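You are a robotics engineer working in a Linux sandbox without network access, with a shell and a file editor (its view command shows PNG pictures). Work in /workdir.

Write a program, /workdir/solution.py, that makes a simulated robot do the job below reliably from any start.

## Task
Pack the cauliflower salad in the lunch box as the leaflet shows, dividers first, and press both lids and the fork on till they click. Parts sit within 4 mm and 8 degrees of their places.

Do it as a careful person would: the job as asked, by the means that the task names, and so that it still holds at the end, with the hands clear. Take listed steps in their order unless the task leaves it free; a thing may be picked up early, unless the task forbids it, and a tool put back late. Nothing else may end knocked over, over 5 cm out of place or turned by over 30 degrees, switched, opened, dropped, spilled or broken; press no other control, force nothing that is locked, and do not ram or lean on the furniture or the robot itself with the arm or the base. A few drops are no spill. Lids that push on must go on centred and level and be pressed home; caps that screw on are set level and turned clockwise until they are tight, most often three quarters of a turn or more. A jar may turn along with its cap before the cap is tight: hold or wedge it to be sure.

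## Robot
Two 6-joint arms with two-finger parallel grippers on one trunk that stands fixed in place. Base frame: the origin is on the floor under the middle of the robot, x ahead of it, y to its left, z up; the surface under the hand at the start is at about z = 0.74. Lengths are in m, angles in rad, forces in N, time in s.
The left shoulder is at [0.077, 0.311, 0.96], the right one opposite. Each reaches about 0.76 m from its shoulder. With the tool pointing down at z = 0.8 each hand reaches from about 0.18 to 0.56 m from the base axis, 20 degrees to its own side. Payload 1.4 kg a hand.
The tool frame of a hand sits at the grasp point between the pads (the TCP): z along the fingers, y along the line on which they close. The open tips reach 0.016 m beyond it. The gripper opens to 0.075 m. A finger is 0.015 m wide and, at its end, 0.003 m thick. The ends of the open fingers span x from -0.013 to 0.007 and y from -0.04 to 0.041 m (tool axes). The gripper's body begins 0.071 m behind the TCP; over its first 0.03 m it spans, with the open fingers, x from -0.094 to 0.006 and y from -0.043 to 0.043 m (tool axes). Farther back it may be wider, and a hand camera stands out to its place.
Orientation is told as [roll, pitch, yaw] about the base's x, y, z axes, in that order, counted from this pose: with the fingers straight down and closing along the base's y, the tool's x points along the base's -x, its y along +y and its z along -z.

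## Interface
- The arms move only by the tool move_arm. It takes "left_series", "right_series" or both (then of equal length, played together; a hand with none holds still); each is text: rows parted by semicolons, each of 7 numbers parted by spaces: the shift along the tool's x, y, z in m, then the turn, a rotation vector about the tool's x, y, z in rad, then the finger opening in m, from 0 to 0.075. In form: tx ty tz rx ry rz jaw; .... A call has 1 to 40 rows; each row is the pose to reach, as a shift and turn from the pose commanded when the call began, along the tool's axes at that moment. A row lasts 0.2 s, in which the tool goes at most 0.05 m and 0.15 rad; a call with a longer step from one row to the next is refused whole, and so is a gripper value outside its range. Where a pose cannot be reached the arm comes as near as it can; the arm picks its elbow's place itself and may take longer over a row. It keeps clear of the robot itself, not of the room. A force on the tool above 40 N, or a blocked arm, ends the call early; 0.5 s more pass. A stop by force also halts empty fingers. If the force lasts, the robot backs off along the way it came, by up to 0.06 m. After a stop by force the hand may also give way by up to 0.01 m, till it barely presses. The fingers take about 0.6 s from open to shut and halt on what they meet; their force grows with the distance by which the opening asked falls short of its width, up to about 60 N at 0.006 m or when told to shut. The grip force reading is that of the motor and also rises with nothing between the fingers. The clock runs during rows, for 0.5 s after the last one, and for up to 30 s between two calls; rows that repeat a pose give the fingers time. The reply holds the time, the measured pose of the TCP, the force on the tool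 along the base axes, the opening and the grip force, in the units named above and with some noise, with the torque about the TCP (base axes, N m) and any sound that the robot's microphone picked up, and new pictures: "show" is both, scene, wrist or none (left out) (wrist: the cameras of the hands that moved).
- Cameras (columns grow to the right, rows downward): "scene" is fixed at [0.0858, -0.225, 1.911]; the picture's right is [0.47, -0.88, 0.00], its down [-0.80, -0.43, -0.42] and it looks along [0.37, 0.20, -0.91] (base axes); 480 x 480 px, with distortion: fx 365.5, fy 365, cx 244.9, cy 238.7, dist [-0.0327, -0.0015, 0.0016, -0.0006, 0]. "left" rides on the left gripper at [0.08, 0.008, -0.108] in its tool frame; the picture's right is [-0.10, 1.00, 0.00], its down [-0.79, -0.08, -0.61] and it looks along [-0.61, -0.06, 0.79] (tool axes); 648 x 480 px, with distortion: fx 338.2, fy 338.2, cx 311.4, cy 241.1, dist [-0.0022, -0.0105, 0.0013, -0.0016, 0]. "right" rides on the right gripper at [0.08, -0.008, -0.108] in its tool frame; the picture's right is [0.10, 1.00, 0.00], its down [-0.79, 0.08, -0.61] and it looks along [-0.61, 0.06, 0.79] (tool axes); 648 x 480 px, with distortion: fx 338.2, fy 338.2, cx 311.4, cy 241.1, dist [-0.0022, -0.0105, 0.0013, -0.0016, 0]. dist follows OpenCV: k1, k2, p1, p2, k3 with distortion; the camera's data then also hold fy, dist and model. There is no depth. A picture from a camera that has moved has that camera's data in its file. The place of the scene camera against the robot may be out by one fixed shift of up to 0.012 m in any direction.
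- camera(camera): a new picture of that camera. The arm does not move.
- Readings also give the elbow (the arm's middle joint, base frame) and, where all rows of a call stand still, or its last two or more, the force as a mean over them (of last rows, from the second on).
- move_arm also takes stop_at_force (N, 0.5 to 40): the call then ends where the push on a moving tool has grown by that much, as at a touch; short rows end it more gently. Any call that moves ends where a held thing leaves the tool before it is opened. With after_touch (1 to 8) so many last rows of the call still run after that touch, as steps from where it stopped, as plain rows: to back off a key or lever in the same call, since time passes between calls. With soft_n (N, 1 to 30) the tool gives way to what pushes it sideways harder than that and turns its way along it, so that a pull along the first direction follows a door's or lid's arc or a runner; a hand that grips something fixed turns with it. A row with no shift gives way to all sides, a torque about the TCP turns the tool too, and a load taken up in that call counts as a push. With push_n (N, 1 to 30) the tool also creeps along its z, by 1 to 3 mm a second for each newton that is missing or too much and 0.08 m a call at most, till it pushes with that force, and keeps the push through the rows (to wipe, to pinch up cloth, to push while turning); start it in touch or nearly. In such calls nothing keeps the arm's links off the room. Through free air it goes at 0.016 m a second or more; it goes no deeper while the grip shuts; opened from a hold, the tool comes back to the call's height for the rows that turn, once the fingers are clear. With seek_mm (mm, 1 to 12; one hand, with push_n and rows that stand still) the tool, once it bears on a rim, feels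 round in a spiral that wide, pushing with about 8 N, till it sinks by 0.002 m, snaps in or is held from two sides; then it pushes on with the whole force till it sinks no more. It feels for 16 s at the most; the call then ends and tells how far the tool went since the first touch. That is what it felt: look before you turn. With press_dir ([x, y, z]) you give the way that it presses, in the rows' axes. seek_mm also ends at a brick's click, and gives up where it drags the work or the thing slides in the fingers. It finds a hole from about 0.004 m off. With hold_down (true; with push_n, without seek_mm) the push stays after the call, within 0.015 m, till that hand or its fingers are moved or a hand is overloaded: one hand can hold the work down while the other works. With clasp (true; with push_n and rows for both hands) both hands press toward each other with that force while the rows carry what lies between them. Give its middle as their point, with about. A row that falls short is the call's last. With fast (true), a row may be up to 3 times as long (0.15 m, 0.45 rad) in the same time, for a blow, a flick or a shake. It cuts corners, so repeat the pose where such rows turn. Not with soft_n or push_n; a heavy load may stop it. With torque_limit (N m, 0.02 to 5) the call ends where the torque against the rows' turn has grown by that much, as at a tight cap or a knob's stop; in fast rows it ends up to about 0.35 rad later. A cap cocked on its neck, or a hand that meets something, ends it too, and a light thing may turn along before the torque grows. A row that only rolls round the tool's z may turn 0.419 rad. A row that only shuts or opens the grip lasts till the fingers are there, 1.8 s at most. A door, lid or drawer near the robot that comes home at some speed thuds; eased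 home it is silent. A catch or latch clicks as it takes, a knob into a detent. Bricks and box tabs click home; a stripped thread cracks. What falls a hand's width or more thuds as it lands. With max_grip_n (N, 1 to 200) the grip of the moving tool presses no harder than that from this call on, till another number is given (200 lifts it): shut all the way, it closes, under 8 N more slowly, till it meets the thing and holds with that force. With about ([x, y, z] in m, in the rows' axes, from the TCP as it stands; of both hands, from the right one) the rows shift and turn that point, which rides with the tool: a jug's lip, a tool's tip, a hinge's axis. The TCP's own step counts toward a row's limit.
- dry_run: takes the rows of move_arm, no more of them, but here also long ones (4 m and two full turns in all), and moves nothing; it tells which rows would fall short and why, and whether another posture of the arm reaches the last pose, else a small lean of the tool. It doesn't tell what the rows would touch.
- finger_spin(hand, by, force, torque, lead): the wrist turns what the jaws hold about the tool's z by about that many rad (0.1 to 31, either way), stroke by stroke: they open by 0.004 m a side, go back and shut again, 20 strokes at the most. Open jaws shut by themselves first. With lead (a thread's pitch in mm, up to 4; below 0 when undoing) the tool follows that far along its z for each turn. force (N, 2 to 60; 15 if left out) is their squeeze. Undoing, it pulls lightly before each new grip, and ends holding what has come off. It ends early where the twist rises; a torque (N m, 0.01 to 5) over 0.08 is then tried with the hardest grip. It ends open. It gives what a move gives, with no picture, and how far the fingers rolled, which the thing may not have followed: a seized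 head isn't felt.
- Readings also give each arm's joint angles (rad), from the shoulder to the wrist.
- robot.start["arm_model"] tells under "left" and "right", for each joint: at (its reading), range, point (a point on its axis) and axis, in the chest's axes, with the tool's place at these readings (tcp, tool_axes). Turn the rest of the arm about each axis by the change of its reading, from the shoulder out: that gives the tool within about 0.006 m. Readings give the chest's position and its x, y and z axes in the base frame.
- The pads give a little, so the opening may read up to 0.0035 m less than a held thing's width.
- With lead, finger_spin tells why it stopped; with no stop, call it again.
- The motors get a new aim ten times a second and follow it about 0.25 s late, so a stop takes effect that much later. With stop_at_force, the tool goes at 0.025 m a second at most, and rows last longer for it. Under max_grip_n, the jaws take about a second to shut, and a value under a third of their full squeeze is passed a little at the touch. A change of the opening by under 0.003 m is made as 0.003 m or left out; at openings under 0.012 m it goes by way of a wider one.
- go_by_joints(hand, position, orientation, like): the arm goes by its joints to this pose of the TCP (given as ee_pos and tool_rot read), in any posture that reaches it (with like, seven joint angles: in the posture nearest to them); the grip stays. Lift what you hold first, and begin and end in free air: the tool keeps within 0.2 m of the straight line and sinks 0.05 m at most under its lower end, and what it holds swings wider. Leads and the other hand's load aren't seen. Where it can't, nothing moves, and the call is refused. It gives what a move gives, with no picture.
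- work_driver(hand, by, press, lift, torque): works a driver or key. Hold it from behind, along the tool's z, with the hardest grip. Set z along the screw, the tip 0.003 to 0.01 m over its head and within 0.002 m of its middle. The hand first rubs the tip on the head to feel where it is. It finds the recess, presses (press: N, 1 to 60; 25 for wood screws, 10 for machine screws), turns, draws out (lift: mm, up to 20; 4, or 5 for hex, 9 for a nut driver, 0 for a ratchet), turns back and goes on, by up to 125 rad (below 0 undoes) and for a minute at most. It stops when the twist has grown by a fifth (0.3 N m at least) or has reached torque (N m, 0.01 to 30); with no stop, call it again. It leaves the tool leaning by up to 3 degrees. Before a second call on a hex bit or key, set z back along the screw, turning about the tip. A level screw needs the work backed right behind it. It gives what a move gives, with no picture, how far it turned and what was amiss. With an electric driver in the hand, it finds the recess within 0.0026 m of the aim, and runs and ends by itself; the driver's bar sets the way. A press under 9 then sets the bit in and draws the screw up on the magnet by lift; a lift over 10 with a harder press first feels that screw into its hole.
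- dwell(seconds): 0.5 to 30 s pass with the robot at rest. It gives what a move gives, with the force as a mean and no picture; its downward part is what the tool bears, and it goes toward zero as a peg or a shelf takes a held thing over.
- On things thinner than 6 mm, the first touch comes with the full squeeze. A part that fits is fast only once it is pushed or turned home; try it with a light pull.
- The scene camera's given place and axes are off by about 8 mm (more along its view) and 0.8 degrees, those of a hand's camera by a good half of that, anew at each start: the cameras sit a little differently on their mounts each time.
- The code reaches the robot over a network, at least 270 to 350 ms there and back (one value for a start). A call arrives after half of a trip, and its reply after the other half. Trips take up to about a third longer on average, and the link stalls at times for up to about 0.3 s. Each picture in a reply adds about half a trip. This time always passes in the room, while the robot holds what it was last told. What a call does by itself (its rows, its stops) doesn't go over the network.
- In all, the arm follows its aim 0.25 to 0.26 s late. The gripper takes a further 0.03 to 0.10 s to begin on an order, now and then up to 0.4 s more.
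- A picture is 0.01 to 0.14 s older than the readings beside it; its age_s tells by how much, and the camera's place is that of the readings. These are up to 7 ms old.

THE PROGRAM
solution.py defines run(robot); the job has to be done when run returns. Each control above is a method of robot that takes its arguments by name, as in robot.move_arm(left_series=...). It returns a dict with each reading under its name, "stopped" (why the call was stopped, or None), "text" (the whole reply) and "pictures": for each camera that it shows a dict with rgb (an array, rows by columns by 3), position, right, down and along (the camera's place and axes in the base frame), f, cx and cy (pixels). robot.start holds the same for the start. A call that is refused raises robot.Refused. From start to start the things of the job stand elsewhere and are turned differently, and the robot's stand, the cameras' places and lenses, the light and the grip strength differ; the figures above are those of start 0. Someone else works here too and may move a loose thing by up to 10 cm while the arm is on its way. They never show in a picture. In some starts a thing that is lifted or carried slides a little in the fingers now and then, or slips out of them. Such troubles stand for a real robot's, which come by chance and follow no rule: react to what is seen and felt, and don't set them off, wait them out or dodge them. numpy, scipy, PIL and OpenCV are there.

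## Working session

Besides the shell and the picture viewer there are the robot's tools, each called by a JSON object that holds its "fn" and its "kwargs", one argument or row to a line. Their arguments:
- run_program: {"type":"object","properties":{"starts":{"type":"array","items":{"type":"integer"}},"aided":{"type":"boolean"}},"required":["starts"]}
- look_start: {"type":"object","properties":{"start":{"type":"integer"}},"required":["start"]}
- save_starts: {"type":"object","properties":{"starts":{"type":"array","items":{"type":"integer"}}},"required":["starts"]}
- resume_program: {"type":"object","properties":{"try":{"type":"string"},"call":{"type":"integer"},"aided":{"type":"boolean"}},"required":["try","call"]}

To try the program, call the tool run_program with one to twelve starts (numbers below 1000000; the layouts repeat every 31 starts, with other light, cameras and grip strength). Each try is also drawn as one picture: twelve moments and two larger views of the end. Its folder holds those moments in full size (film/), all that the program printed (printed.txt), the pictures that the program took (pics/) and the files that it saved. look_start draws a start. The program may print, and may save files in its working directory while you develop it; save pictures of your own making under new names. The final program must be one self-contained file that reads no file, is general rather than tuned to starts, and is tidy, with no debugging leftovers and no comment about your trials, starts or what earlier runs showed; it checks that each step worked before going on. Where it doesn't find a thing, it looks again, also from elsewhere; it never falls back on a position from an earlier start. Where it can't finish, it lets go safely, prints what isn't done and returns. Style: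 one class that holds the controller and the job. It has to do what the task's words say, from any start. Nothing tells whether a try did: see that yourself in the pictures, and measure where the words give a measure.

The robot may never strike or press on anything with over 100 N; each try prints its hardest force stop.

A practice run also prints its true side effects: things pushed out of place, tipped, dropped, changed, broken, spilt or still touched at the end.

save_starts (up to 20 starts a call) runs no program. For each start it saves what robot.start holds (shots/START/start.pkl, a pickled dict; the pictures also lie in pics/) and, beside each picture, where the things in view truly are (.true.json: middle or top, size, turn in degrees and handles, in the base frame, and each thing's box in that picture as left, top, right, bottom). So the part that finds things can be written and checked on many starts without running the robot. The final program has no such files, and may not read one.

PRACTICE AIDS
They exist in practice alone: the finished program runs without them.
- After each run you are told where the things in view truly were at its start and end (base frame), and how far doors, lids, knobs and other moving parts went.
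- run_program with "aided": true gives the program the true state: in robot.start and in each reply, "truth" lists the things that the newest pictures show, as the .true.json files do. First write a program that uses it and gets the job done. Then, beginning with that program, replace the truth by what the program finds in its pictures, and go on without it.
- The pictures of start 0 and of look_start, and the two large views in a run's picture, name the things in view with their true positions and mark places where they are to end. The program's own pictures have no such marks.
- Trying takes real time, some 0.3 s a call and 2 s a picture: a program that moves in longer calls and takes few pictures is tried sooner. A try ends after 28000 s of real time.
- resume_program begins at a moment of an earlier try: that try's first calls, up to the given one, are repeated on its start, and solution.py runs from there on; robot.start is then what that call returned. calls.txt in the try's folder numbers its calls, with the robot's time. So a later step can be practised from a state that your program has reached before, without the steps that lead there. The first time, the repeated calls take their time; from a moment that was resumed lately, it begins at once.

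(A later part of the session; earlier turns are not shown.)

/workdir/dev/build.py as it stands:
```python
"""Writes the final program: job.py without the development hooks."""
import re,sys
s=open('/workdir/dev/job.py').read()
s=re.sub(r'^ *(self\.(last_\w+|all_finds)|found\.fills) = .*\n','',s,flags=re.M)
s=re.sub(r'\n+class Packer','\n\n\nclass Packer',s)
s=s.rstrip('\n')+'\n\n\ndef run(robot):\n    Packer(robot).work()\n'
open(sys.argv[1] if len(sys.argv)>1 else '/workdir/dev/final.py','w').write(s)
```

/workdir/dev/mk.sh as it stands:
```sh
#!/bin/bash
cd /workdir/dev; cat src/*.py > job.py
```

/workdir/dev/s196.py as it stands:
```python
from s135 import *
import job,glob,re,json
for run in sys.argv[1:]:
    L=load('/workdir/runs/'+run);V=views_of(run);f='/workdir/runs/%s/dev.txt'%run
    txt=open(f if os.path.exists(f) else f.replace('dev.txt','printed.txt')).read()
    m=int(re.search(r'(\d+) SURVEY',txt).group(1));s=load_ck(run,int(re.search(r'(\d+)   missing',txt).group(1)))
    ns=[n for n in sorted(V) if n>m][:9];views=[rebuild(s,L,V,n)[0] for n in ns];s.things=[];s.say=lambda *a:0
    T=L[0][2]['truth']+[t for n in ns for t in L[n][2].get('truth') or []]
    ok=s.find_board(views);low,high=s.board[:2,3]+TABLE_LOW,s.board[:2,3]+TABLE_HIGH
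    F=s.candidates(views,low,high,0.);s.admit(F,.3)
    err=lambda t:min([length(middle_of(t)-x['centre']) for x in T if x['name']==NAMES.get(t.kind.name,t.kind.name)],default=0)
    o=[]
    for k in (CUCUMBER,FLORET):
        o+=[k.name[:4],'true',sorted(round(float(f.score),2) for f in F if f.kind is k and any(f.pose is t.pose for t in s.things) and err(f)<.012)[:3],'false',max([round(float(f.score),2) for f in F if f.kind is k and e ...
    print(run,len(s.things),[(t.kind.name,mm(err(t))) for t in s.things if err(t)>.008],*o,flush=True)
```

```bash
cd /workdir/dev; (OMP_NUM_THREADS=1 python s196.py 027_start37 047_start129 047_start131 050_start193 052_start156 052_start160 052_start162 > o1.txt 2>&1 &  OMP_NUM_THREADS=1 python s196.py 052_start171 052_start47 052_start65 053_start202 054_start165 054_start167 > o2.txt 2>&1; wait); cat o1.txt o2.txt; ./mk.sh; python build.py; awk 'length>120' final.py; diff final_v1.py final.py; cp final.py final_v2.py; cp final.py ../solution.py; python -c "import final"
```

```text
027_start37 16 [] cucu true [0.89, 0.91, 0.97] false 0.03 flor true [0.71, 0.71, 0.74] false 0.34
047_start129 16 [] cucu true [0.79, 0.8, 0.98] false 0.03 flor true [0.46, 0.65, 0.71] false 0.46
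047_start131 16 [] cucu true [0.9, 0.91, 0.91] false 0.25 flor true [0.55, 0.66, 0.71] false 0.25
050_start193 16 [] cucu true [0.92, 0.95, 0.95] false 0.05 flor true [0.68, 0.74, 0.77] false 0.16
052_start156 16 [] cucu true [0.87, 0.91, 0.96] false 0.2 flor true [0.66, 0.68, 0.7] false 0.22
052_start160 16 [] cucu true [0.83, 0.93, 0.97] false 0.03 flor true [0.62, 0.68, 0.7] false 0.19
052_start162 16 [] cucu true [0.87, 0.96, 0.97] false 0.07 flor true [0.63, 0.7, 0.75] false 0.17
052_start171 16 [] cucu true [0.85, 0.91, 0.97] false 0.23 flor true [0.72, 0.73, 0.75] false 0.23
052_start47 16 [] cucu true [0.59, 0.82, 0.83] false 0.15 flor true [0.52, 0.53, 0.57] false 0.64
052_start65 16 [] cucu true [0.97, 0.98, 0.99] false 0.0 flor true [0.68, 0.7, 0.71] false 0.18
053_start202 16 [] cucu true [0.7, 0.86, 0.96] false 0.22 flor true [0.51, 0.62, 0.68] false 0.32
054_start165 16 [] cucu true [0.95, 0.99, 0.99] false 0.27 flor true [0.58, 0.65, 0.69] false 0.39
054_start167 16 [] cucu true [0.89, 0.96, 0.96] false 0.24 flor true [0.59, 0.78, 0.79] false 0.2
375a376,382
> def enclosed(mask, surround):
>     """Those patches of a mask whose rims lie mostly on the surround."""
>     count, labels = cv2.connectedComponents(np.uint8(mask), connectivity=4)
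>     rims = cv2.dilate(np.float32(labels), disc(1)).astype(int)[~mask]
>     return mask & (np.bincount(rims, surround[~mask] - 0.6, count) > 0)[labels]
> 
> 
377c384
<     """How well each pixel matches a named colour, from 0 to 1."""
---
>     """How well each pixel matches a named colour, from 0 to 1. A cucumber's cut face may be lost in glare."""
380c387,390
<         view.colours[name] = COLOURS[name](np.log(r / g), np.log(b / g), g).astype(np.float16)
---
>         shown = COLOURS[name](np.log(r / g), np.log(b / g), g)
>         if name in ("pale green", "cucumber"):
>             shown = np.maximum(shown, enclosed((g > view.ceiling) & (shown < 0.5), shown >= 0.5))
>         view.colours[name] = shown.astype(np.float16)
687c697
< WALL = solid(shift(0.199, 0, -0.1), (0.1, 3.0, 1.5))
---
> WALL = solid(shift(0.201, 0, -0.1), (0.1, 3.0, 1.5))
802c812
<     inside=[spot(lathe((14, 24)), "pale green", 0.05, 0.3, behind=[cylinder(0.042, 0.026)]),
---
>     inside=[spot(lathe((5, 24), (14, 24)), "pale green", 0.05, 0.3, behind=[cylinder(0.042, 0.026)]),
1318a1329,1331
>     def at_wall(self, thing):
>         return distance(middle_of(thing), *carried(self.board, [WALL])) < 0.045
> 
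1401c1414,1415
<         """Takes the best of the fits for things, unless they lie within something else."""
---
>         """Takes the best of the fits for things, unless they lie within something else. Against the white
>         wall a fit is never sure."""
1408a1423
>                 thing.sure &= not self.at_wall(thing)
1593a1609,1625
>     def grips(self, thing):
>         """The ways to grip a thing as it lies. Food at the wall leaves the hand only a narrow range of leans
>         between the wall and the board, and the fingertips may have to stop a little short."""
>         kind = thing.kind
>         lying = kind.fallen_holds or kind.holds
>         ways = lying if has_fallen(thing) else kind.holds
>         if not kind.free or not self.at_wall(thing):
>             return ways
>         # The thing is round, so its frame can be spun till the usual grips shut along the wall as these do.
>         usual, along = lying.poses[0, :2, 1], self.board[:3, 1] @ thing.pose[:3, :2]
>         thing.pose = thing.pose @ level(0, 0, 0, np.arctan2(*along[::-1]) - np.arctan2(*usual[::-1]))
>         lean, roll, short = grid(np.arange(0.76, 0.95, 0.02), (0, -0.1, -0.2), (0.002, 0.004, 0.006, 0.008)).T
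>         aims = frame(self.board[:3, :3] @ about(0, roll) @ attitude(0, lean), apply(thing.pose, 0.022 * UP[None]))
>         poses = inverse(thing.pose) @ aims @ frame(pos=-PAD - np.outer(short, UP))
>         cost = np.where(np.abs(poses[:, 2, 1]) < 0.45, 1 + (short / 0.003) ** 2 - roll, np.inf)
>         return either(ways, Record(poses=poses, cost=cost))
> 
1596,1599c1628,1631
<         from which either hand takes the thing anew. With no place given, a leg to such a spot.
<         None if there is no way."""
<         kind = thing.kind
<         ways = kind.fallen_holds if kind.fallen_holds and has_fallen(thing) else kind.holds
---
>         from which either hand takes the thing anew. It is always to a spot if no place is given, and
>         for a floret at the wall, which may lean more than it seems to. None if there is no way."""
>         kind, ways = thing.kind, self.grips(thing)
>         relay = index is None or kind is FLORET and self.at_wall(thing)
1610c1642
<         best = min(legs(None, leaves, np.inf if index is None else 0), key=lambda leg: leg.cost)
---
>         best = min(legs(None, leaves, np.inf if relay else 0), key=lambda leg: leg.cost)
2004c2036,2037
<         kind, boxed, fallen = thing.kind, self.in_box(middle_of(thing)), has_fallen(thing)
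---
>         kind, boxed = thing.kind, self.in_box(middle_of(thing))
>         askew = has_fallen(thing) or kind is FLORET and self.at_wall(thing)
2017c2050
<             thing.sure = not fallen and self.confirm(thing, [self.look(arm)])
---
>             thing.sure = not askew and self.confirm(thing, [self.look(arm)])
```

{"fn": "run_program", "kwargs": {
  "starts": [30,310,312,314,316,319,320,327,330,335,338,339]
}}

```text
start 30: the program ran to its end; ended at 1132 s after 443 calls; force stops 0; side effects: none; picture: runs/063_start30/film.png
truly, at the start (base frame, m): lunch box middle [0.603, -0.028, 0.765], turned -90.0 degrees; divider middle [0.463, -0.278, 0.767], turned -91.0 degrees; divider middle [0.507, -0.278, 0.767], turned -91.0 degrees; raw floret middle [0.455, 0.08, 0.757], turned -133.0 degrees; raw floret middle [0.46, 0.446, 0.757], turned 170.0 degrees; raw floret middle [0.724, 0.479, 0.757], turned 180.0 degrees; raw floret middle [0.634, 0.369, 0.765], turned -82.0 degrees; raw floret middle [0.524, 0.484, 0.757], turned 104.0 degrees; raw floret middle [0.566, 0.385, 0.765], turned -135.0 degrees; cucumber chunk middle [0.572, 0.231, 0.76], turned -90.0 degrees; cucumber chunk middle [0.583, 0.139, 0.752], turned -115.0 degrees; cucumber chunk middle [0.566, 0.303, 0.76], turned -159.0 degrees; sweet corn cup middle [0.473, 0.174, 0.759], turned -131.0 degrees; dressing pot middle [0.483, 0.275, 0.758], turned -79.0 degrees; dressing pot lid middle [0.455, 0.363, 0.746], turned -88.0 degrees; lunch box lid middle [0.673, -0.378, 0.754], turned -86.0 degrees
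truly, at the end (base frame, m): lunch box middle [0.609, -0.024, 0.765], turned -90.0 degrees; divider middle [0.61, -0.07, 0.766], turned -180.0 degrees; divider middle [0.61, -0.012, 0.766], turned -180.0 degrees; raw floret middle [0.455, 0.08, 0.757], turned -133.0 degrees; raw floret middle [0.46, 0.446, 0.757], turned 170.0 degrees; raw floret middle [0.724, 0.479, 0.757], turned 180.0 degrees; raw floret middle [0.634, 0.369, 0.765], turned -82.0 degrees; raw floret middle [0.524, 0.484, 0.757], turned 104.0 degrees; raw floret middle [0.566, 0.385, 0.765], turned -135.0 degrees; cucumber chunk middle [0.572, 0.231, 0.76], turned -90.0 degrees; cucumber chunk middle [0.583, 0.139, 0.752], turned -115.0 degrees; cucumber chunk middle [0.566, 0.303, 0.76], turned -159.0 degrees; sweet corn cup middle [0.473, 0.174, 0.759], turned -131.0 degrees; dressing pot middle [0.483, 0.275, 0.758], turned -79.0 degrees; dressing pot lid middle [0.455, 0.363, 0.746], turned -88.0 degrees; lunch box lid middle [0.673, -0.378, 0.754], turned -86.0 degrees
Stopped: a floret is not in its place
Not done: floret, cucumber chunk, corn cup, dressing pot, dressing pot lid, lunch box lid, fork

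start 310: the program ran to its end; ended at 2147 s after 846 calls; force stops 0; side effects: none; picture: runs/063_start310/film.png
truly, at the start (base frame, m): lunch box middle [0.498, -0.164, 0.765], turned -95.0 degrees; divider middle [0.393, -0.415, 0.767], turned -89.0 degrees; divider middle [0.437, -0.414, 0.767], turned -89.0 degrees; raw floret middle [0.479, 0.011, 0.757], turned 40.0 degrees; raw floret middle [0.44, 0.287, 0.765], turned -91.0 degrees; raw floret middle [0.376, 0.167, 0.757], turned -109.0 degrees; raw floret middle [0.5, 0.384, 0.757], turned 34.0 degrees; raw floret middle [0.548, 0.207, 0.765], turned 98.0 degrees; raw floret middle [0.38, 0.013, 0.757], turned -163.0 degrees; cucumber chunk middle [0.639, 0.374, 0.752], turned -89.0 degrees; cucumber chunk middle [0.668, 0.283, 0.759], turned -31.0 degrees; cucumber chunk middle [0.624, 0.131, 0.76], turned -28.0 degrees; sweet corn cup middle [0.362, 0.093, 0.759], turned 11.0 degrees; dressing pot middle [0.349, 0.384, 0.758], turned -80.0 degrees; dressing pot lid middle [0.367, 0.252, 0.746], turned -86.0 degrees; lunch box lid middle [0.584, -0.487, 0.754], turned -90.0 degrees
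truly, at the end (base frame, m): lunch box middle [0.494, -0.164, 0.765], turned -94.0 degrees; divider middle [0.49, -0.21, 0.766], turned -4.0 degrees; divider middle [0.495, -0.154, 0.766], turned -4.0 degrees; raw floret middle [0.551, -0.081, 0.761], turned 80.0 degrees; raw floret middle [0.5, -0.075, 0.761], turned -94.0 degrees; raw floret middle [0.45, -0.073, 0.761], turned -55.0 degrees; raw floret middle [0.496, -0.126, 0.761], turned 23.0 degrees; raw floret middle [0.447, -0.122, 0.761], turned 2.0 degrees; cucumber chunk middle [0.492, -0.182, 0.756], turned -5.0 degrees; cucumber chunk middle [0.444, -0.178, 0.756], turned 55.0 degrees; cucumber chunk middle [0.542, -0.186, 0.756], turned 118.0 degrees; sweet corn cup middle [0.449, -0.243, 0.763], turned 96.0 degrees; dressing pot middle [0.526, -0.249, 0.762], turned -174.0 degrees; dressing pot lid middle [0.526, -0.249, 0.778], turned 0.0 degrees; lunch box lid middle [0.494, -0.164, 0.797], turned -94.0 degrees; picnic fork middle [0.493, -0.17, 0.812], turned -94.0 degrees
The lunch box is packed and shut, with the fork on it.

start 312: the program ran to its end; ended at 2368 s after 964 calls; force stops 0; side effects: none; picture: runs/063_start312/film.png
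truly, at the start (base frame, m): lunch box middle [0.503, 0.022, 0.765], turned -90.0 degrees; divider middle [0.366, -0.209, 0.767], turned -99.0 degrees; divider middle [0.41, -0.216, 0.767], turned -99.0 degrees; raw floret middle [0.598, 0.518, 0.757], turned -85.0 degrees; raw floret middle [0.664, 0.515, 0.757], turned -67.0 degrees; raw floret middle [0.366, 0.405, 0.757], turned 89.0 degrees; raw floret middle [0.414, 0.418, 0.756], turned -88.0 degrees; raw floret middle [0.527, 0.529, 0.757], turned 65.0 degrees; raw floret middle [0.348, 0.321, 0.757], turned -36.0 degrees; cucumber chunk middle [0.51, 0.376, 0.76], turned -107.0 degrees; cucumber chunk middle [0.623, 0.422, 0.76], turned 90.0 degrees; cucumber chunk middle [0.66, 0.312, 0.76], turned -109.0 degrees; sweet corn cup middle [0.384, 0.246, 0.759], turned -84.0 degrees; dressing pot middle [0.365, 0.131, 0.758], turned -88.0 degrees; dressing pot lid middle [0.386, 0.52, 0.746], turned -176.0 degrees; lunch box lid middle [0.574, -0.437, 0.754], turned -103.0 degrees
truly, at the end (base frame, m): lunch box middle [0.502, 0.023, 0.765], turned -90.0 degrees; divider middle [0.502, -0.023, 0.766], turned -180.0 degrees; divider middle [0.502, 0.035, 0.766], turned -180.0 degrees; raw floret middle [0.501, 0.064, 0.761], turned -150.0 degrees; raw floret middle [0.449, 0.111, 0.761], turned -3.0 degrees; raw floret middle [0.551, 0.064, 0.761], turned -100.0 degrees; raw floret middle [0.552, 0.113, 0.761], turned -128.0 degrees; cucumber chunk middle [0.453, 0.007, 0.756], turned 73.0 degrees; cucumber chunk middle [0.502, 0.006, 0.756], turned 15.0 degrees; cucumber chunk middle [0.551, 0.008, 0.756], turned 41.0 degrees; sweet corn cup middle [0.463, -0.058, 0.763], turned -159.0 degrees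; dressing pot middle [0.542, -0.057, 0.762], turned -13.0 degrees; dressing pot lid middle [0.542, -0.057, 0.778], turned 80.0 degrees; lunch box lid middle [0.502, 0.023, 0.797], turned -90.0 degrees; picnic fork middle [0.502, 0.018, 0.812], turned -90.0 degrees; thin pole middle [0.398, -0.655, 0.796], turned -90.0 degrees
The lunch box is packed and shut, with the fork on it.

start 314: the program ran to its end; ended at 1913 s after 748 calls; force stops 0; side effects: none; picture: runs/063_start314/film.png
truly, at the start (base frame, m): lunch box middle [0.419, -0.054, 0.765], turned -87.0 degrees; divider middle [0.33, -0.27, 0.767], turned -103.0 degrees; divider middle [0.373, -0.28, 0.767], turned -103.0 degrees; raw floret middle [0.422, 0.383, 0.765], turned -90.0 degrees; raw floret middle [0.496, 0.276, 0.765], turned 175.0 degrees; raw floret middle [0.305, 0.469, 0.757], turned -31.0 degrees; raw floret middle [0.423, 0.296, 0.765], turned -55.0 degrees; raw floret middle [0.478, 0.483, 0.757], turned -73.0 degrees; raw floret middle [0.501, 0.143, 0.757], turned 148.0 degrees; cucumber chunk middle [0.275, 0.112, 0.752], turned 84.0 degrees; cucumber chunk middle [0.363, 0.391, 0.756], turned -169.0 degrees; cucumber chunk middle [0.61, 0.261, 0.76], turned 121.0 degrees; sweet corn cup middle [0.354, 0.131, 0.759], turned -163.0 degrees; dressing pot middle [0.321, 0.267, 0.758], turned -87.0 degrees; dressing pot lid middle [0.289, 0.379, 0.746], turned 148.0 degrees; lunch box lid middle [0.508, -0.398, 0.754], turned -90.0 degrees
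truly, at the end (base frame, m): lunch box middle [0.419, -0.054, 0.765], turned -87.0 degrees; divider middle [0.421, -0.101, 0.766], turned -177.0 degrees; divider middle [0.417, -0.044, 0.766], turned -177.0 degrees; raw floret middle [0.365, -0.018, 0.761], turned -43.0 degrees; raw floret middle [0.468, -0.013, 0.761], turned 43.0 degrees; raw floret middle [0.414, 0.035, 0.761], turned -119.0 degrees; raw floret middle [0.363, 0.032, 0.761], turned -135.0 degrees; raw floret middle [0.417, -0.015, 0.761], turned -156.0 degrees; raw floret middle [0.464, 0.036, 0.761], turned 179.0 degrees; cucumber chunk middle [0.469, -0.071, 0.756], turned 101.0 degrees; cucumber chunk middle [0.419, -0.072, 0.756], turned -9.0 degrees; cucumber chunk middle [0.368, -0.075, 0.756], turned 63.0 degrees; sweet corn cup middle [0.384, -0.137, 0.763], turned -99.0 degrees; dressing pot middle [0.462, -0.133, 0.762], turned -163.0 degrees; dressing pot lid middle [0.462, -0.133, 0.778], turned 91.0 degrees; lunch box lid middle [0.419, -0.054, 0.797], turned -87.0 degrees
The lunch box is packed and shut, with the fork on it.

start 316: the program ran to its end; ended at 2539 s after 1025 calls; force stops 0; side effects: none; picture: runs/063_start316/film.png
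truly, at the start (base frame, m): lunch box middle [0.503, -0.028, 0.765], turned -90.0 degrees; divider middle [0.37, -0.288, 0.767], turned -106.0 degrees; divider middle [0.412, -0.3, 0.767], turned -106.0 degrees; raw floret middle [0.519, 0.147, 0.757], turned 176.0 degrees; raw floret middle [0.523, 0.408, 0.765], turned -91.0 degrees; raw floret middle [0.624, 0.383, 0.765], turned 4.0 degrees; raw floret middle [0.333, 0.22, 0.757], turned -58.0 degrees; raw floret middle [0.556, 0.481, 0.757], turned -166.0 degrees; raw floret middle [0.341, 0.153, 0.757], turned -92.0 degrees; cucumber chunk middle [0.41, 0.467, 0.752], turned 3.0 degrees; cucumber chunk middle [0.61, 0.302, 0.76], turned -89.0 degrees; cucumber chunk middle [0.677, 0.253, 0.758], turned 116.0 degrees; sweet corn cup middle [0.417, 0.142, 0.759], turned -59.0 degrees; dressing pot middle [0.365, 0.296, 0.758], turned -157.0 degrees; dressing pot lid middle [0.365, 0.373, 0.746], turned 2.0 degrees; lunch box lid middle [0.555, -0.399, 0.754], turned -94.0 degrees
truly, at the end (base frame, m): lunch box middle [0.504, -0.029, 0.765], turned -89.0 degrees; divider middle [0.504, -0.074, 0.766], turned -179.0 degrees; divider middle [0.504, -0.018, 0.766], turned -179.0 degrees; raw floret middle [0.503, 0.059, 0.761], turned -72.0 degrees; raw floret middle [0.452, 0.063, 0.761], turned -151.0 degrees; raw floret middle [0.553, 0.011, 0.761], turned -38.0 degrees; raw floret middle [0.501, 0.011, 0.761], turned 24.0 degrees; raw floret middle [0.45, 0.01, 0.761], turned 105.0 degrees; raw floret middle [0.553, 0.061, 0.761], turned 180.0 degrees; cucumber chunk middle [0.505, -0.048, 0.756], turned -10.0 degrees; cucumber chunk middle [0.454, -0.046, 0.756], turned -30.0 degrees; cucumber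 chunk middle [0.553, -0.045, 0.756], turned -154.0 degrees; sweet corn cup middle [0.466, -0.11, 0.763], turned 30.0 degrees; dressing pot middle [0.544, -0.108, 0.762], turned -140.0 degrees; dressing pot lid middle [0.544, -0.108, 0.778], turned 33.0 degrees; lunch box lid middle [0.504, -0.029, 0.797], turned -89.0 degrees
The lunch box is packed and shut, with the fork on it.

start 319: the program ran to its end; ended at 1774 s after 720 calls; force stops 0; side effects: none; picture: runs/063_start319/film.png
truly, at the start (base frame, m): lunch box middle [0.444, -0.075, 0.765], turned -92.0 degrees; divider middle [0.322, -0.309, 0.767], turned -87.0 degrees; divider middle [0.366, -0.307, 0.767], turned -87.0 degrees; raw floret middle [0.282, 0.125, 0.757], turned 12.0 degrees; raw floret middle [0.495, 0.426, 0.757], turned -126.0 degrees; raw floret middle [0.601, 0.427, 0.757], turned 18.0 degrees; raw floret middle [0.453, 0.175, 0.765], turned 165.0 degrees; raw floret middle [0.3, 0.354, 0.757], turned 115.0 degrees; raw floret middle [0.573, 0.268, 0.765], turned -30.0 degrees; cucumber chunk middle [0.539, 0.179, 0.76], turned -47.0 degrees; cucumber chunk middle [0.607, 0.177, 0.76], turned -102.0 degrees; cucumber chunk middle [0.491, 0.097, 0.752], turned 21.0 degrees; sweet corn cup middle [0.294, -0.032, 0.759], turned -121.0 degrees; dressing pot middle [0.353, 0.096, 0.758], turned -63.0 degrees; dressing pot lid middle [0.31, 0.217, 0.746], turned 87.0 degrees; lunch box lid middle [0.498, -0.461, 0.754], turned -89.0 degrees
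truly, at the end (base frame, m): lunch box middle [0.442, -0.073, 0.765], turned -92.0 degrees; divider middle [0.441, -0.119, 0.766], turned 178.0 degrees; divider middle [0.443, -0.062, 0.766], turned 178.0 degrees; raw floret middle [0.496, -0.034, 0.761], turned -170.0 degrees; raw floret middle [0.445, 0.015, 0.761], turned 142.0 degrees; raw floret middle [0.444, -0.034, 0.761], turned -75.0 degrees; raw floret middle [0.496, 0.014, 0.761], turned -4.0 degrees; raw floret middle [0.395, -0.031, 0.761], turned 158.0 degrees; raw floret middle [0.395, 0.016, 0.761], turned 162.0 degrees; cucumber chunk middle [0.392, -0.089, 0.756], turned -78.0 degrees; cucumber chunk middle [0.441, -0.092, 0.756], turned -91.0 degrees; cucumber chunk middle [0.491, -0.094, 0.756], turned -71.0 degrees; sweet corn cup middle [0.4, -0.152, 0.763], turned -33.0 degrees; lunch box lid middle [0.442, -0.073, 0.797], turned -92.0 degrees; picnic fork middle [0.442, -0.079, 0.812], turned -92.0 degrees; divider rack middle [0.345, -0.308, 0.748], turned -88.0 degrees
The lunch box is packed and shut, with the fork on it.

start 320: the program ran to its end; ended at 1860 s after 776 calls; force stops 0; side effects: none; picture: runs/063_start320/film.png
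truly, at the start (base frame, m): lunch box middle [0.49, -0.019, 0.765], turned -93.0 degrees; divider middle [0.354, -0.301, 0.767], turned -67.0 degrees; divider middle [0.395, -0.284, 0.767], turned -67.0 degrees; raw floret middle [0.389, 0.271, 0.757], turned 76.0 degrees; raw floret middle [0.416, 0.228, 0.755], turned -13.0 degrees; raw floret middle [0.624, 0.383, 0.765], turned 4.0 degrees; raw floret middle [0.472, 0.307, 0.765], turned 51.0 degrees; raw floret middle [0.548, 0.307, 0.765], turned 98.0 degrees; raw floret middle [0.62, 0.473, 0.757], turned 87.0 degrees; cucumber chunk middle [0.544, 0.456, 0.752], turned 53.0 degrees; cucumber chunk middle [0.563, 0.206, 0.76], turned 75.0 degrees; cucumber chunk middle [0.344, 0.091, 0.752], turned 21.0 degrees; sweet corn cup middle [0.355, 0.175, 0.759], turned -83.0 degrees; dressing pot middle [0.323, 0.271, 0.758], turned 10.0 degrees; dressing pot lid middle [0.377, 0.397, 0.746], turned 102.0 degrees; lunch box lid middle [0.587, -0.412, 0.754], turned -92.0 degrees
truly, at the end (base frame, m): lunch box middle [0.487, -0.018, 0.765], turned -93.0 degrees; divider middle [0.485, -0.064, 0.766], turned -3.0 degrees; divider middle [0.488, -0.007, 0.766], turned -3.0 degrees; raw floret middle [0.538, 0.02, 0.761], turned -19.0 degrees; raw floret middle [0.541, 0.069, 0.761], turned -129.0 degrees; raw floret middle [0.49, 0.072, 0.761], turned 21.0 degrees; raw floret middle [0.439, 0.073, 0.761], turned -42.0 degrees; raw floret middle [0.437, 0.023, 0.761], turned 36.0 degrees; raw floret middle [0.488, 0.021, 0.761], turned -5.0 degrees; cucumber chunk middle [0.488, -0.036, 0.756], turned 6.0 degrees; cucumber chunk middle [0.437, -0.032, 0.756], turned -1.0 degrees; cucumber chunk middle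 [0.537, -0.036, 0.756], turned 112.0 degrees; sweet corn cup middle [0.444, -0.097, 0.763], turned -56.0 degrees; dressing pot lid middle [0.522, -0.101, 0.778], turned -65.0 degrees; lunch box lid middle [0.487, -0.018, 0.797], turned -93.0 degrees; picnic fork middle [0.486, -0.023, 0.812], turned -93.0 degrees
The lunch box is packed and shut, with the fork on it.

start 327: the program ran to its end; ended at 2240 s after 888 calls; force stops 0; side effects: none; picture: runs/063_start327/film.png
truly, at the start (base frame, m): lunch box middle [0.504, -0.026, 0.765], turned -90.0 degrees; divider middle [0.383, -0.244, 0.767], turned -91.0 degrees; divider middle [0.427, -0.245, 0.767], turned -91.0 degrees; raw floret middle [0.472, 0.383, 0.765], turned -90.0 degrees; raw floret middle [0.645, 0.261, 0.765], turned -163.0 degrees; raw floret middle [0.392, 0.431, 0.757], turned 2.0 degrees; raw floret middle [0.518, 0.311, 0.765], turned -43.0 degrees; raw floret middle [0.546, 0.143, 0.757], turned 88.0 degrees; raw floret middle [0.506, 0.225, 0.765], turned -31.0 degrees; cucumber chunk middle [0.357, 0.106, 0.752], turned -62.0 degrees; cucumber chunk middle [0.464, 0.485, 0.752], turned 31.0 degrees; cucumber chunk middle [0.619, 0.436, 0.757], turned -21.0 degrees; sweet corn cup middle [0.352, 0.221, 0.759], turned 134.0 degrees; dressing pot middle [0.465, 0.147, 0.758], turned -92.0 degrees; dressing pot lid middle [0.371, 0.305, 0.746], turned 86.0 degrees; lunch box lid middle [0.561, -0.395, 0.754], turned -94.0 degrees
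truly, at the end (base frame, m): lunch box middle [0.507, -0.025, 0.765], turned -91.0 degrees; divider middle [0.507, -0.071, 0.766], turned 180.0 degrees; divider middle [0.507, -0.013, 0.766], turned 180.0 degrees; raw floret middle [0.507, 0.065, 0.761], turned 178.0 degrees; raw floret middle [0.457, 0.064, 0.761], turned 107.0 degrees; raw floret middle [0.508, 0.015, 0.761], turned -87.0 degrees; raw floret middle [0.457, 0.015, 0.761], turned -73.0 degrees; raw floret middle [0.559, 0.063, 0.761], turned 118.0 degrees; raw floret middle [0.559, 0.015, 0.761], turned -17.0 degrees; cucumber chunk middle [0.557, -0.041, 0.756], turned 32.0 degrees; cucumber chunk middle [0.506, -0.042, 0.756], turned 4.0 degrees; cucumber chunk middle [0.453, -0.043, 0.756], turned -146.0 degrees; sweet corn cup middle [0.468, -0.106, 0.763], turned -136.0 degrees; dressing pot lid middle [0.546, -0.105, 0.778], turned 115.0 degrees; lunch box lid middle [0.507, -0.025, 0.797], turned -91.0 degrees; picnic fork middle [0.507, -0.03, 0.812], turned -91.0 degrees
The lunch box is packed and shut, with the fork on it.

start 330: the program ran to its end; ended at 2182 s after 897 calls; force stops 0; side effects: none; picture: runs/063_start330/film.png
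truly, at the start (base frame, m): lunch box middle [0.49, -0.089, 0.765], turned -90.0 degrees; divider middle [0.349, -0.358, 0.767], turned -79.0 degrees; divider middle [0.392, -0.35, 0.767], turned -79.0 degrees; raw floret middle [0.472, 0.333, 0.765], turned -90.0 degrees; raw floret middle [0.603, 0.436, 0.757], turned 158.0 degrees; raw floret middle [0.624, 0.333, 0.765], turned 4.0 degrees; raw floret middle [0.361, 0.006, 0.757], turned -125.0 degrees; raw floret middle [0.548, 0.257, 0.765], turned 98.0 degrees; raw floret middle [0.535, 0.426, 0.757], turned 10.0 degrees; cucumber chunk middle [0.435, 0.249, 0.76], turned -46.0 degrees; cucumber chunk middle [0.55, 0.09, 0.752], turned 173.0 degrees; cucumber chunk middle [0.676, 0.217, 0.757], turned 78.0 degrees; sweet corn cup middle [0.357, 0.099, 0.759], turned 68.0 degrees; dressing pot middle [0.336, 0.228, 0.758], turned -61.0 degrees; dressing pot lid middle [0.35, 0.423, 0.746], turned -69.0 degrees; lunch box lid middle [0.561, -0.471, 0.754], turned -95.0 degrees
truly, at the end (base frame, m): lunch box middle [0.486, -0.088, 0.765], turned -89.0 degrees; divider middle [0.487, -0.133, 0.766], turned -179.0 degrees; divider middle [0.486, -0.076, 0.766], turned 1.0 degrees; raw floret middle [0.433, 0.001, 0.761], turned -177.0 degrees; raw floret middle [0.485, -0.047, 0.761], turned 70.0 degrees; raw floret middle [0.432, -0.048, 0.761], turned -12.0 degrees; raw floret middle [0.536, 0.003, 0.761], turned 147.0 degrees; raw floret middle [0.536, -0.047, 0.761], turned -34.0 degrees; raw floret middle [0.485, 0.002, 0.761], turned -3.0 degrees; cucumber chunk middle [0.436, -0.105, 0.756], turned -109.0 degrees; cucumber chunk middle [0.537, -0.103, 0.756], turned -97.0 degrees; cucumber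 chunk middle [0.486, -0.104, 0.756], turned 169.0 degrees; sweet corn cup middle [0.448, -0.169, 0.763], turned -7.0 degrees; dressing pot lid middle [0.525, -0.168, 0.778], turned -27.0 degrees; lunch box lid middle [0.486, -0.088, 0.797], turned -89.0 degrees; picnic fork middle [0.486, -0.093, 0.812], turned -89.0 degrees
The lunch box is packed and shut, with the fork on it.

start 335: the program ran to its end; ended at 2057 s after 817 calls; force stops 0; side effects: none; picture: runs/063_start335/film.png
truly, at the start (base frame, m): lunch box middle [0.497, -0.033, 0.765], turned -95.0 degrees; divider middle [0.362, -0.254, 0.767], turned -104.0 degrees; divider middle [0.405, -0.264, 0.767], turned -104.0 degrees; raw floret middle [0.338, 0.463, 0.757], turned -131.0 degrees; raw floret middle [0.681, 0.245, 0.756], turned 103.0 degrees; raw floret middle [0.623, 0.471, 0.757], turned -19.0 degrees; raw floret middle [0.454, 0.287, 0.765], turned -2.0 degrees; raw floret middle [0.548, 0.307, 0.765], turned 98.0 degrees; raw floret middle [0.627, 0.39, 0.765], turned -135.0 degrees; cucumber chunk middle [0.406, 0.363, 0.752], turned -62.0 degrees; cucumber chunk middle [0.443, 0.211, 0.76], turned 41.0 degrees; cucumber chunk middle [0.481, 0.137, 0.752], turned -110.0 degrees; sweet corn cup middle [0.358, 0.203, 0.759], turned -136.0 degrees; dressing pot middle [0.325, 0.294, 0.758], turned -105.0 degrees; dressing pot lid middle [0.412, 0.474, 0.746], turned -9.0 degrees; lunch box lid middle [0.564, -0.39, 0.754], turned 94.0 degrees
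truly, at the end (base frame, m): lunch box middle [0.493, -0.032, 0.765], turned -95.0 degrees; divider middle [0.49, -0.078, 0.766], turned 175.0 degrees; divider middle [0.495, -0.021, 0.766], turned 175.0 degrees; raw floret middle [0.501, 0.055, 0.761], turned 136.0 degrees; raw floret middle [0.546, 0.003, 0.761], turned -3.0 degrees; raw floret middle [0.497, 0.006, 0.761], turned -129.0 degrees; raw floret middle [0.552, 0.051, 0.761], turned -22.0 degrees; raw floret middle [0.45, 0.06, 0.761], turned 4.0 degrees; raw floret middle [0.447, 0.012, 0.761], turned 74.0 degrees; cucumber chunk middle [0.442, -0.045, 0.756], turned 66.0 degrees; cucumber chunk middle [0.542, -0.053, 0.756], turned -83.0 degrees; sweet corn cup middle [0.447, -0.11, 0.763], turned -81.0 degrees; dressing pot lid middle [0.526, -0.117, 0.778], turned -74.0 degrees; lunch box lid middle [0.493, -0.032, 0.797], turned 85.0 degrees; picnic fork middle [0.493, -0.038, 0.812], turned -95.0 degrees; divider rack middle [0.387, -0.261, 0.748], turned -105.0 degrees
The lunch box is packed and shut, with the fork on it.

start 338: the program ran to its end; ended at 2164 s after 924 calls; force stops 0; side effects: none; picture: runs/063_start338/film.png
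truly, at the start (base frame, m): lunch box middle [0.502, 0.064, 0.765], turned -92.0 degrees; divider middle [0.357, -0.181, 0.767], turned -63.0 degrees; divider middle [0.396, -0.161, 0.767], turned -63.0 degrees; raw floret middle [0.472, 0.483, 0.765], turned -90.0 degrees; raw floret middle [0.62, 0.583, 0.757], turned 63.0 degrees; raw floret middle [0.623, 0.483, 0.765], turned 4.0 degrees; raw floret middle [0.386, 0.239, 0.757], turned 33.0 degrees; raw floret middle [0.548, 0.407, 0.765], turned 98.0 degrees; raw floret middle [0.511, 0.238, 0.757], turned -38.0 degrees; cucumber chunk middle [0.447, 0.562, 0.752], turned 12.0 degrees; cucumber chunk middle [0.473, 0.348, 0.76], turned -42.0 degrees; cucumber chunk middle [0.673, 0.351, 0.757], turned 107.0 degrees; sweet corn cup middle [0.378, 0.309, 0.759], turned -89.0 degrees; dressing pot middle [0.349, 0.433, 0.758], turned 177.0 degrees; dressing pot lid middle [0.336, 0.572, 0.746], turned -11.0 degrees; lunch box lid middle [0.568, -0.333, 0.754], turned -76.0 degrees
truly, at the end (base frame, m): lunch box middle [0.502, 0.061, 0.765], turned -91.0 degrees; divider middle [0.502, 0.016, 0.766], turned -1.0 degrees; divider middle [0.503, 0.072, 0.766], turned -1.0 degrees; raw floret middle [0.453, 0.101, 0.761], turned -149.0 degrees; raw floret middle [0.504, 0.1, 0.761], turned -77.0 degrees; raw floret middle [0.502, 0.15, 0.761], turned 62.0 degrees; raw floret middle [0.554, 0.097, 0.761], turned -59.0 degrees; raw floret middle [0.451, 0.15, 0.761], turned -98.0 degrees; raw floret middle [0.555, 0.149, 0.761], turned -23.0 degrees; cucumber chunk middle [0.501, 0.044, 0.756], turned -35.0 degrees; cucumber chunk middle [0.552, 0.041, 0.756], turned -133.0 degrees; cucumber chunk middle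 [0.452, 0.044, 0.756], turned -177.0 degrees; sweet corn cup middle [0.462, -0.019, 0.763], turned 167.0 degrees; dressing pot middle [0.539, -0.019, 0.762], turned 120.0 degrees; dressing pot lid middle [0.539, -0.019, 0.778], turned -74.0 degrees; lunch box lid middle [0.502, 0.061, 0.797], turned -91.0 degrees
The lunch box is packed and shut, with the fork on it.

start 339: the program ran to its end; ended at 1347 s after 522 calls; force stops 0; side effects: none; picture: runs/063_start339/film.png
truly, at the start (base frame, m): lunch box middle [0.394, 0.036, 0.765], turned -90.0 degrees; divider middle [0.278, -0.219, 0.767], turned -95.0 degrees; divider middle [0.322, -0.223, 0.767], turned -95.0 degrees; raw floret middle [0.257, 0.405, 0.757], turned -15.0 degrees; raw floret middle [0.402, 0.346, 0.765], turned 83.0 degrees; raw floret middle [0.524, 0.433, 0.765], turned 4.0 degrees; raw floret middle [0.435, 0.276, 0.765], turned 136.0 degrees; raw floret middle [0.277, 0.255, 0.757], turned 77.0 degrees; raw floret middle [0.578, 0.304, 0.759], turned 172.0 degrees; cucumber chunk middle [0.538, 0.531, 0.752], turned -60.0 degrees; cucumber chunk middle [0.284, 0.489, 0.752], turned 52.0 degrees; cucumber chunk middle [0.359, 0.275, 0.76], turned -41.0 degrees; sweet corn cup middle [0.238, 0.146, 0.759], turned -174.0 degrees; dressing pot middle [0.343, 0.205, 0.758], turned -1.0 degrees; dressing pot lid middle [0.37, 0.527, 0.746], turned -137.0 degrees; lunch box lid middle [0.466, -0.339, 0.754], turned -83.0 degrees
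truly, at the end (base frame, m): lunch box middle [0.389, 0.035, 0.765], turned -91.0 degrees; divider middle [0.389, -0.011, 0.766], turned 179.0 degrees; divider middle [0.39, 0.046, 0.766], turned 179.0 degrees; raw floret middle [0.339, 0.126, 0.761], turned -56.0 degrees; raw floret middle [0.389, 0.123, 0.761], turned -22.0 degrees; raw floret middle [0.442, 0.124, 0.761], turned -62.0 degrees; raw floret middle [0.58, 0.299, 0.757], turned -159.0 degrees; cucumber chunk middle [0.538, 0.531, 0.752], turned -60.0 degrees; cucumber chunk middle [0.284, 0.489, 0.752], turned 52.0 degrees; cucumber chunk middle [0.359, 0.275, 0.76], turned -41.0 degrees; sweet corn cup middle [0.238, 0.146, 0.759], turned -174.0 degrees; dressing pot middle [0.343, 0.205, 0.758], turned -1.0 degrees; dressing pot lid middle [0.37, 0.527, 0.746], turned -137.0 degrees; lunch box lid middle [0.466, -0.339, 0.754], turned -83.0 degrees; picnic fork middle [0.259, -0.043, 0.746], turned -74.0 degrees; thin pole middle [0.298, -0.655, 0.796], turned -90.0 degrees
Stopped: a floret is not in its place
Not done: floret, cucumber chunk, corn cup, dressing pot, dressing pot lid, lunch box lid, fork
```

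```bash
cd /workdir; ls runs | tail -30; ls dev/src; wc -l dev/src/*.py; cat runs/063_start30/printed.txt; cat runs/063_start339/printed.txt
```

```text
058_start26
058_start27
058_start28
058_start29
060_start25
060_start29
061_start25
061_start29
061_start56
061_start60
061_start87
061_start91
062_start118
062_start122
062_start149
062_start180
062_start56
062_start87
063_start30
063_start310
063_start312
063_start314
063_start316
063_start319
063_start320
063_start327
063_start330
063_start335
063_start338
063_start339
a_base.py
b_pics.py
c_things.py
d_ctrl.py
e_find.py
f_plan.py
g_job.py
   314 dev/src/a_base.py
   320 dev/src/b_pics.py
   246 dev/src/c_things.py
   426 dev/src/d_ctrl.py
   229 dev/src/e_find.py
   428 dev/src/f_plan.py
   178 dev/src/g_job.py
  2141 total
Stopped: a floret is not in its place
Not done: floret, cucumber chunk, corn cup, dressing pot, dressing pot lid, lunch box lid, fork
Stopped: a floret is not in its place
Not done: floret, cucumber chunk, corn cup, dressing pot, dressing pot lid, lunch box lid, fork
```

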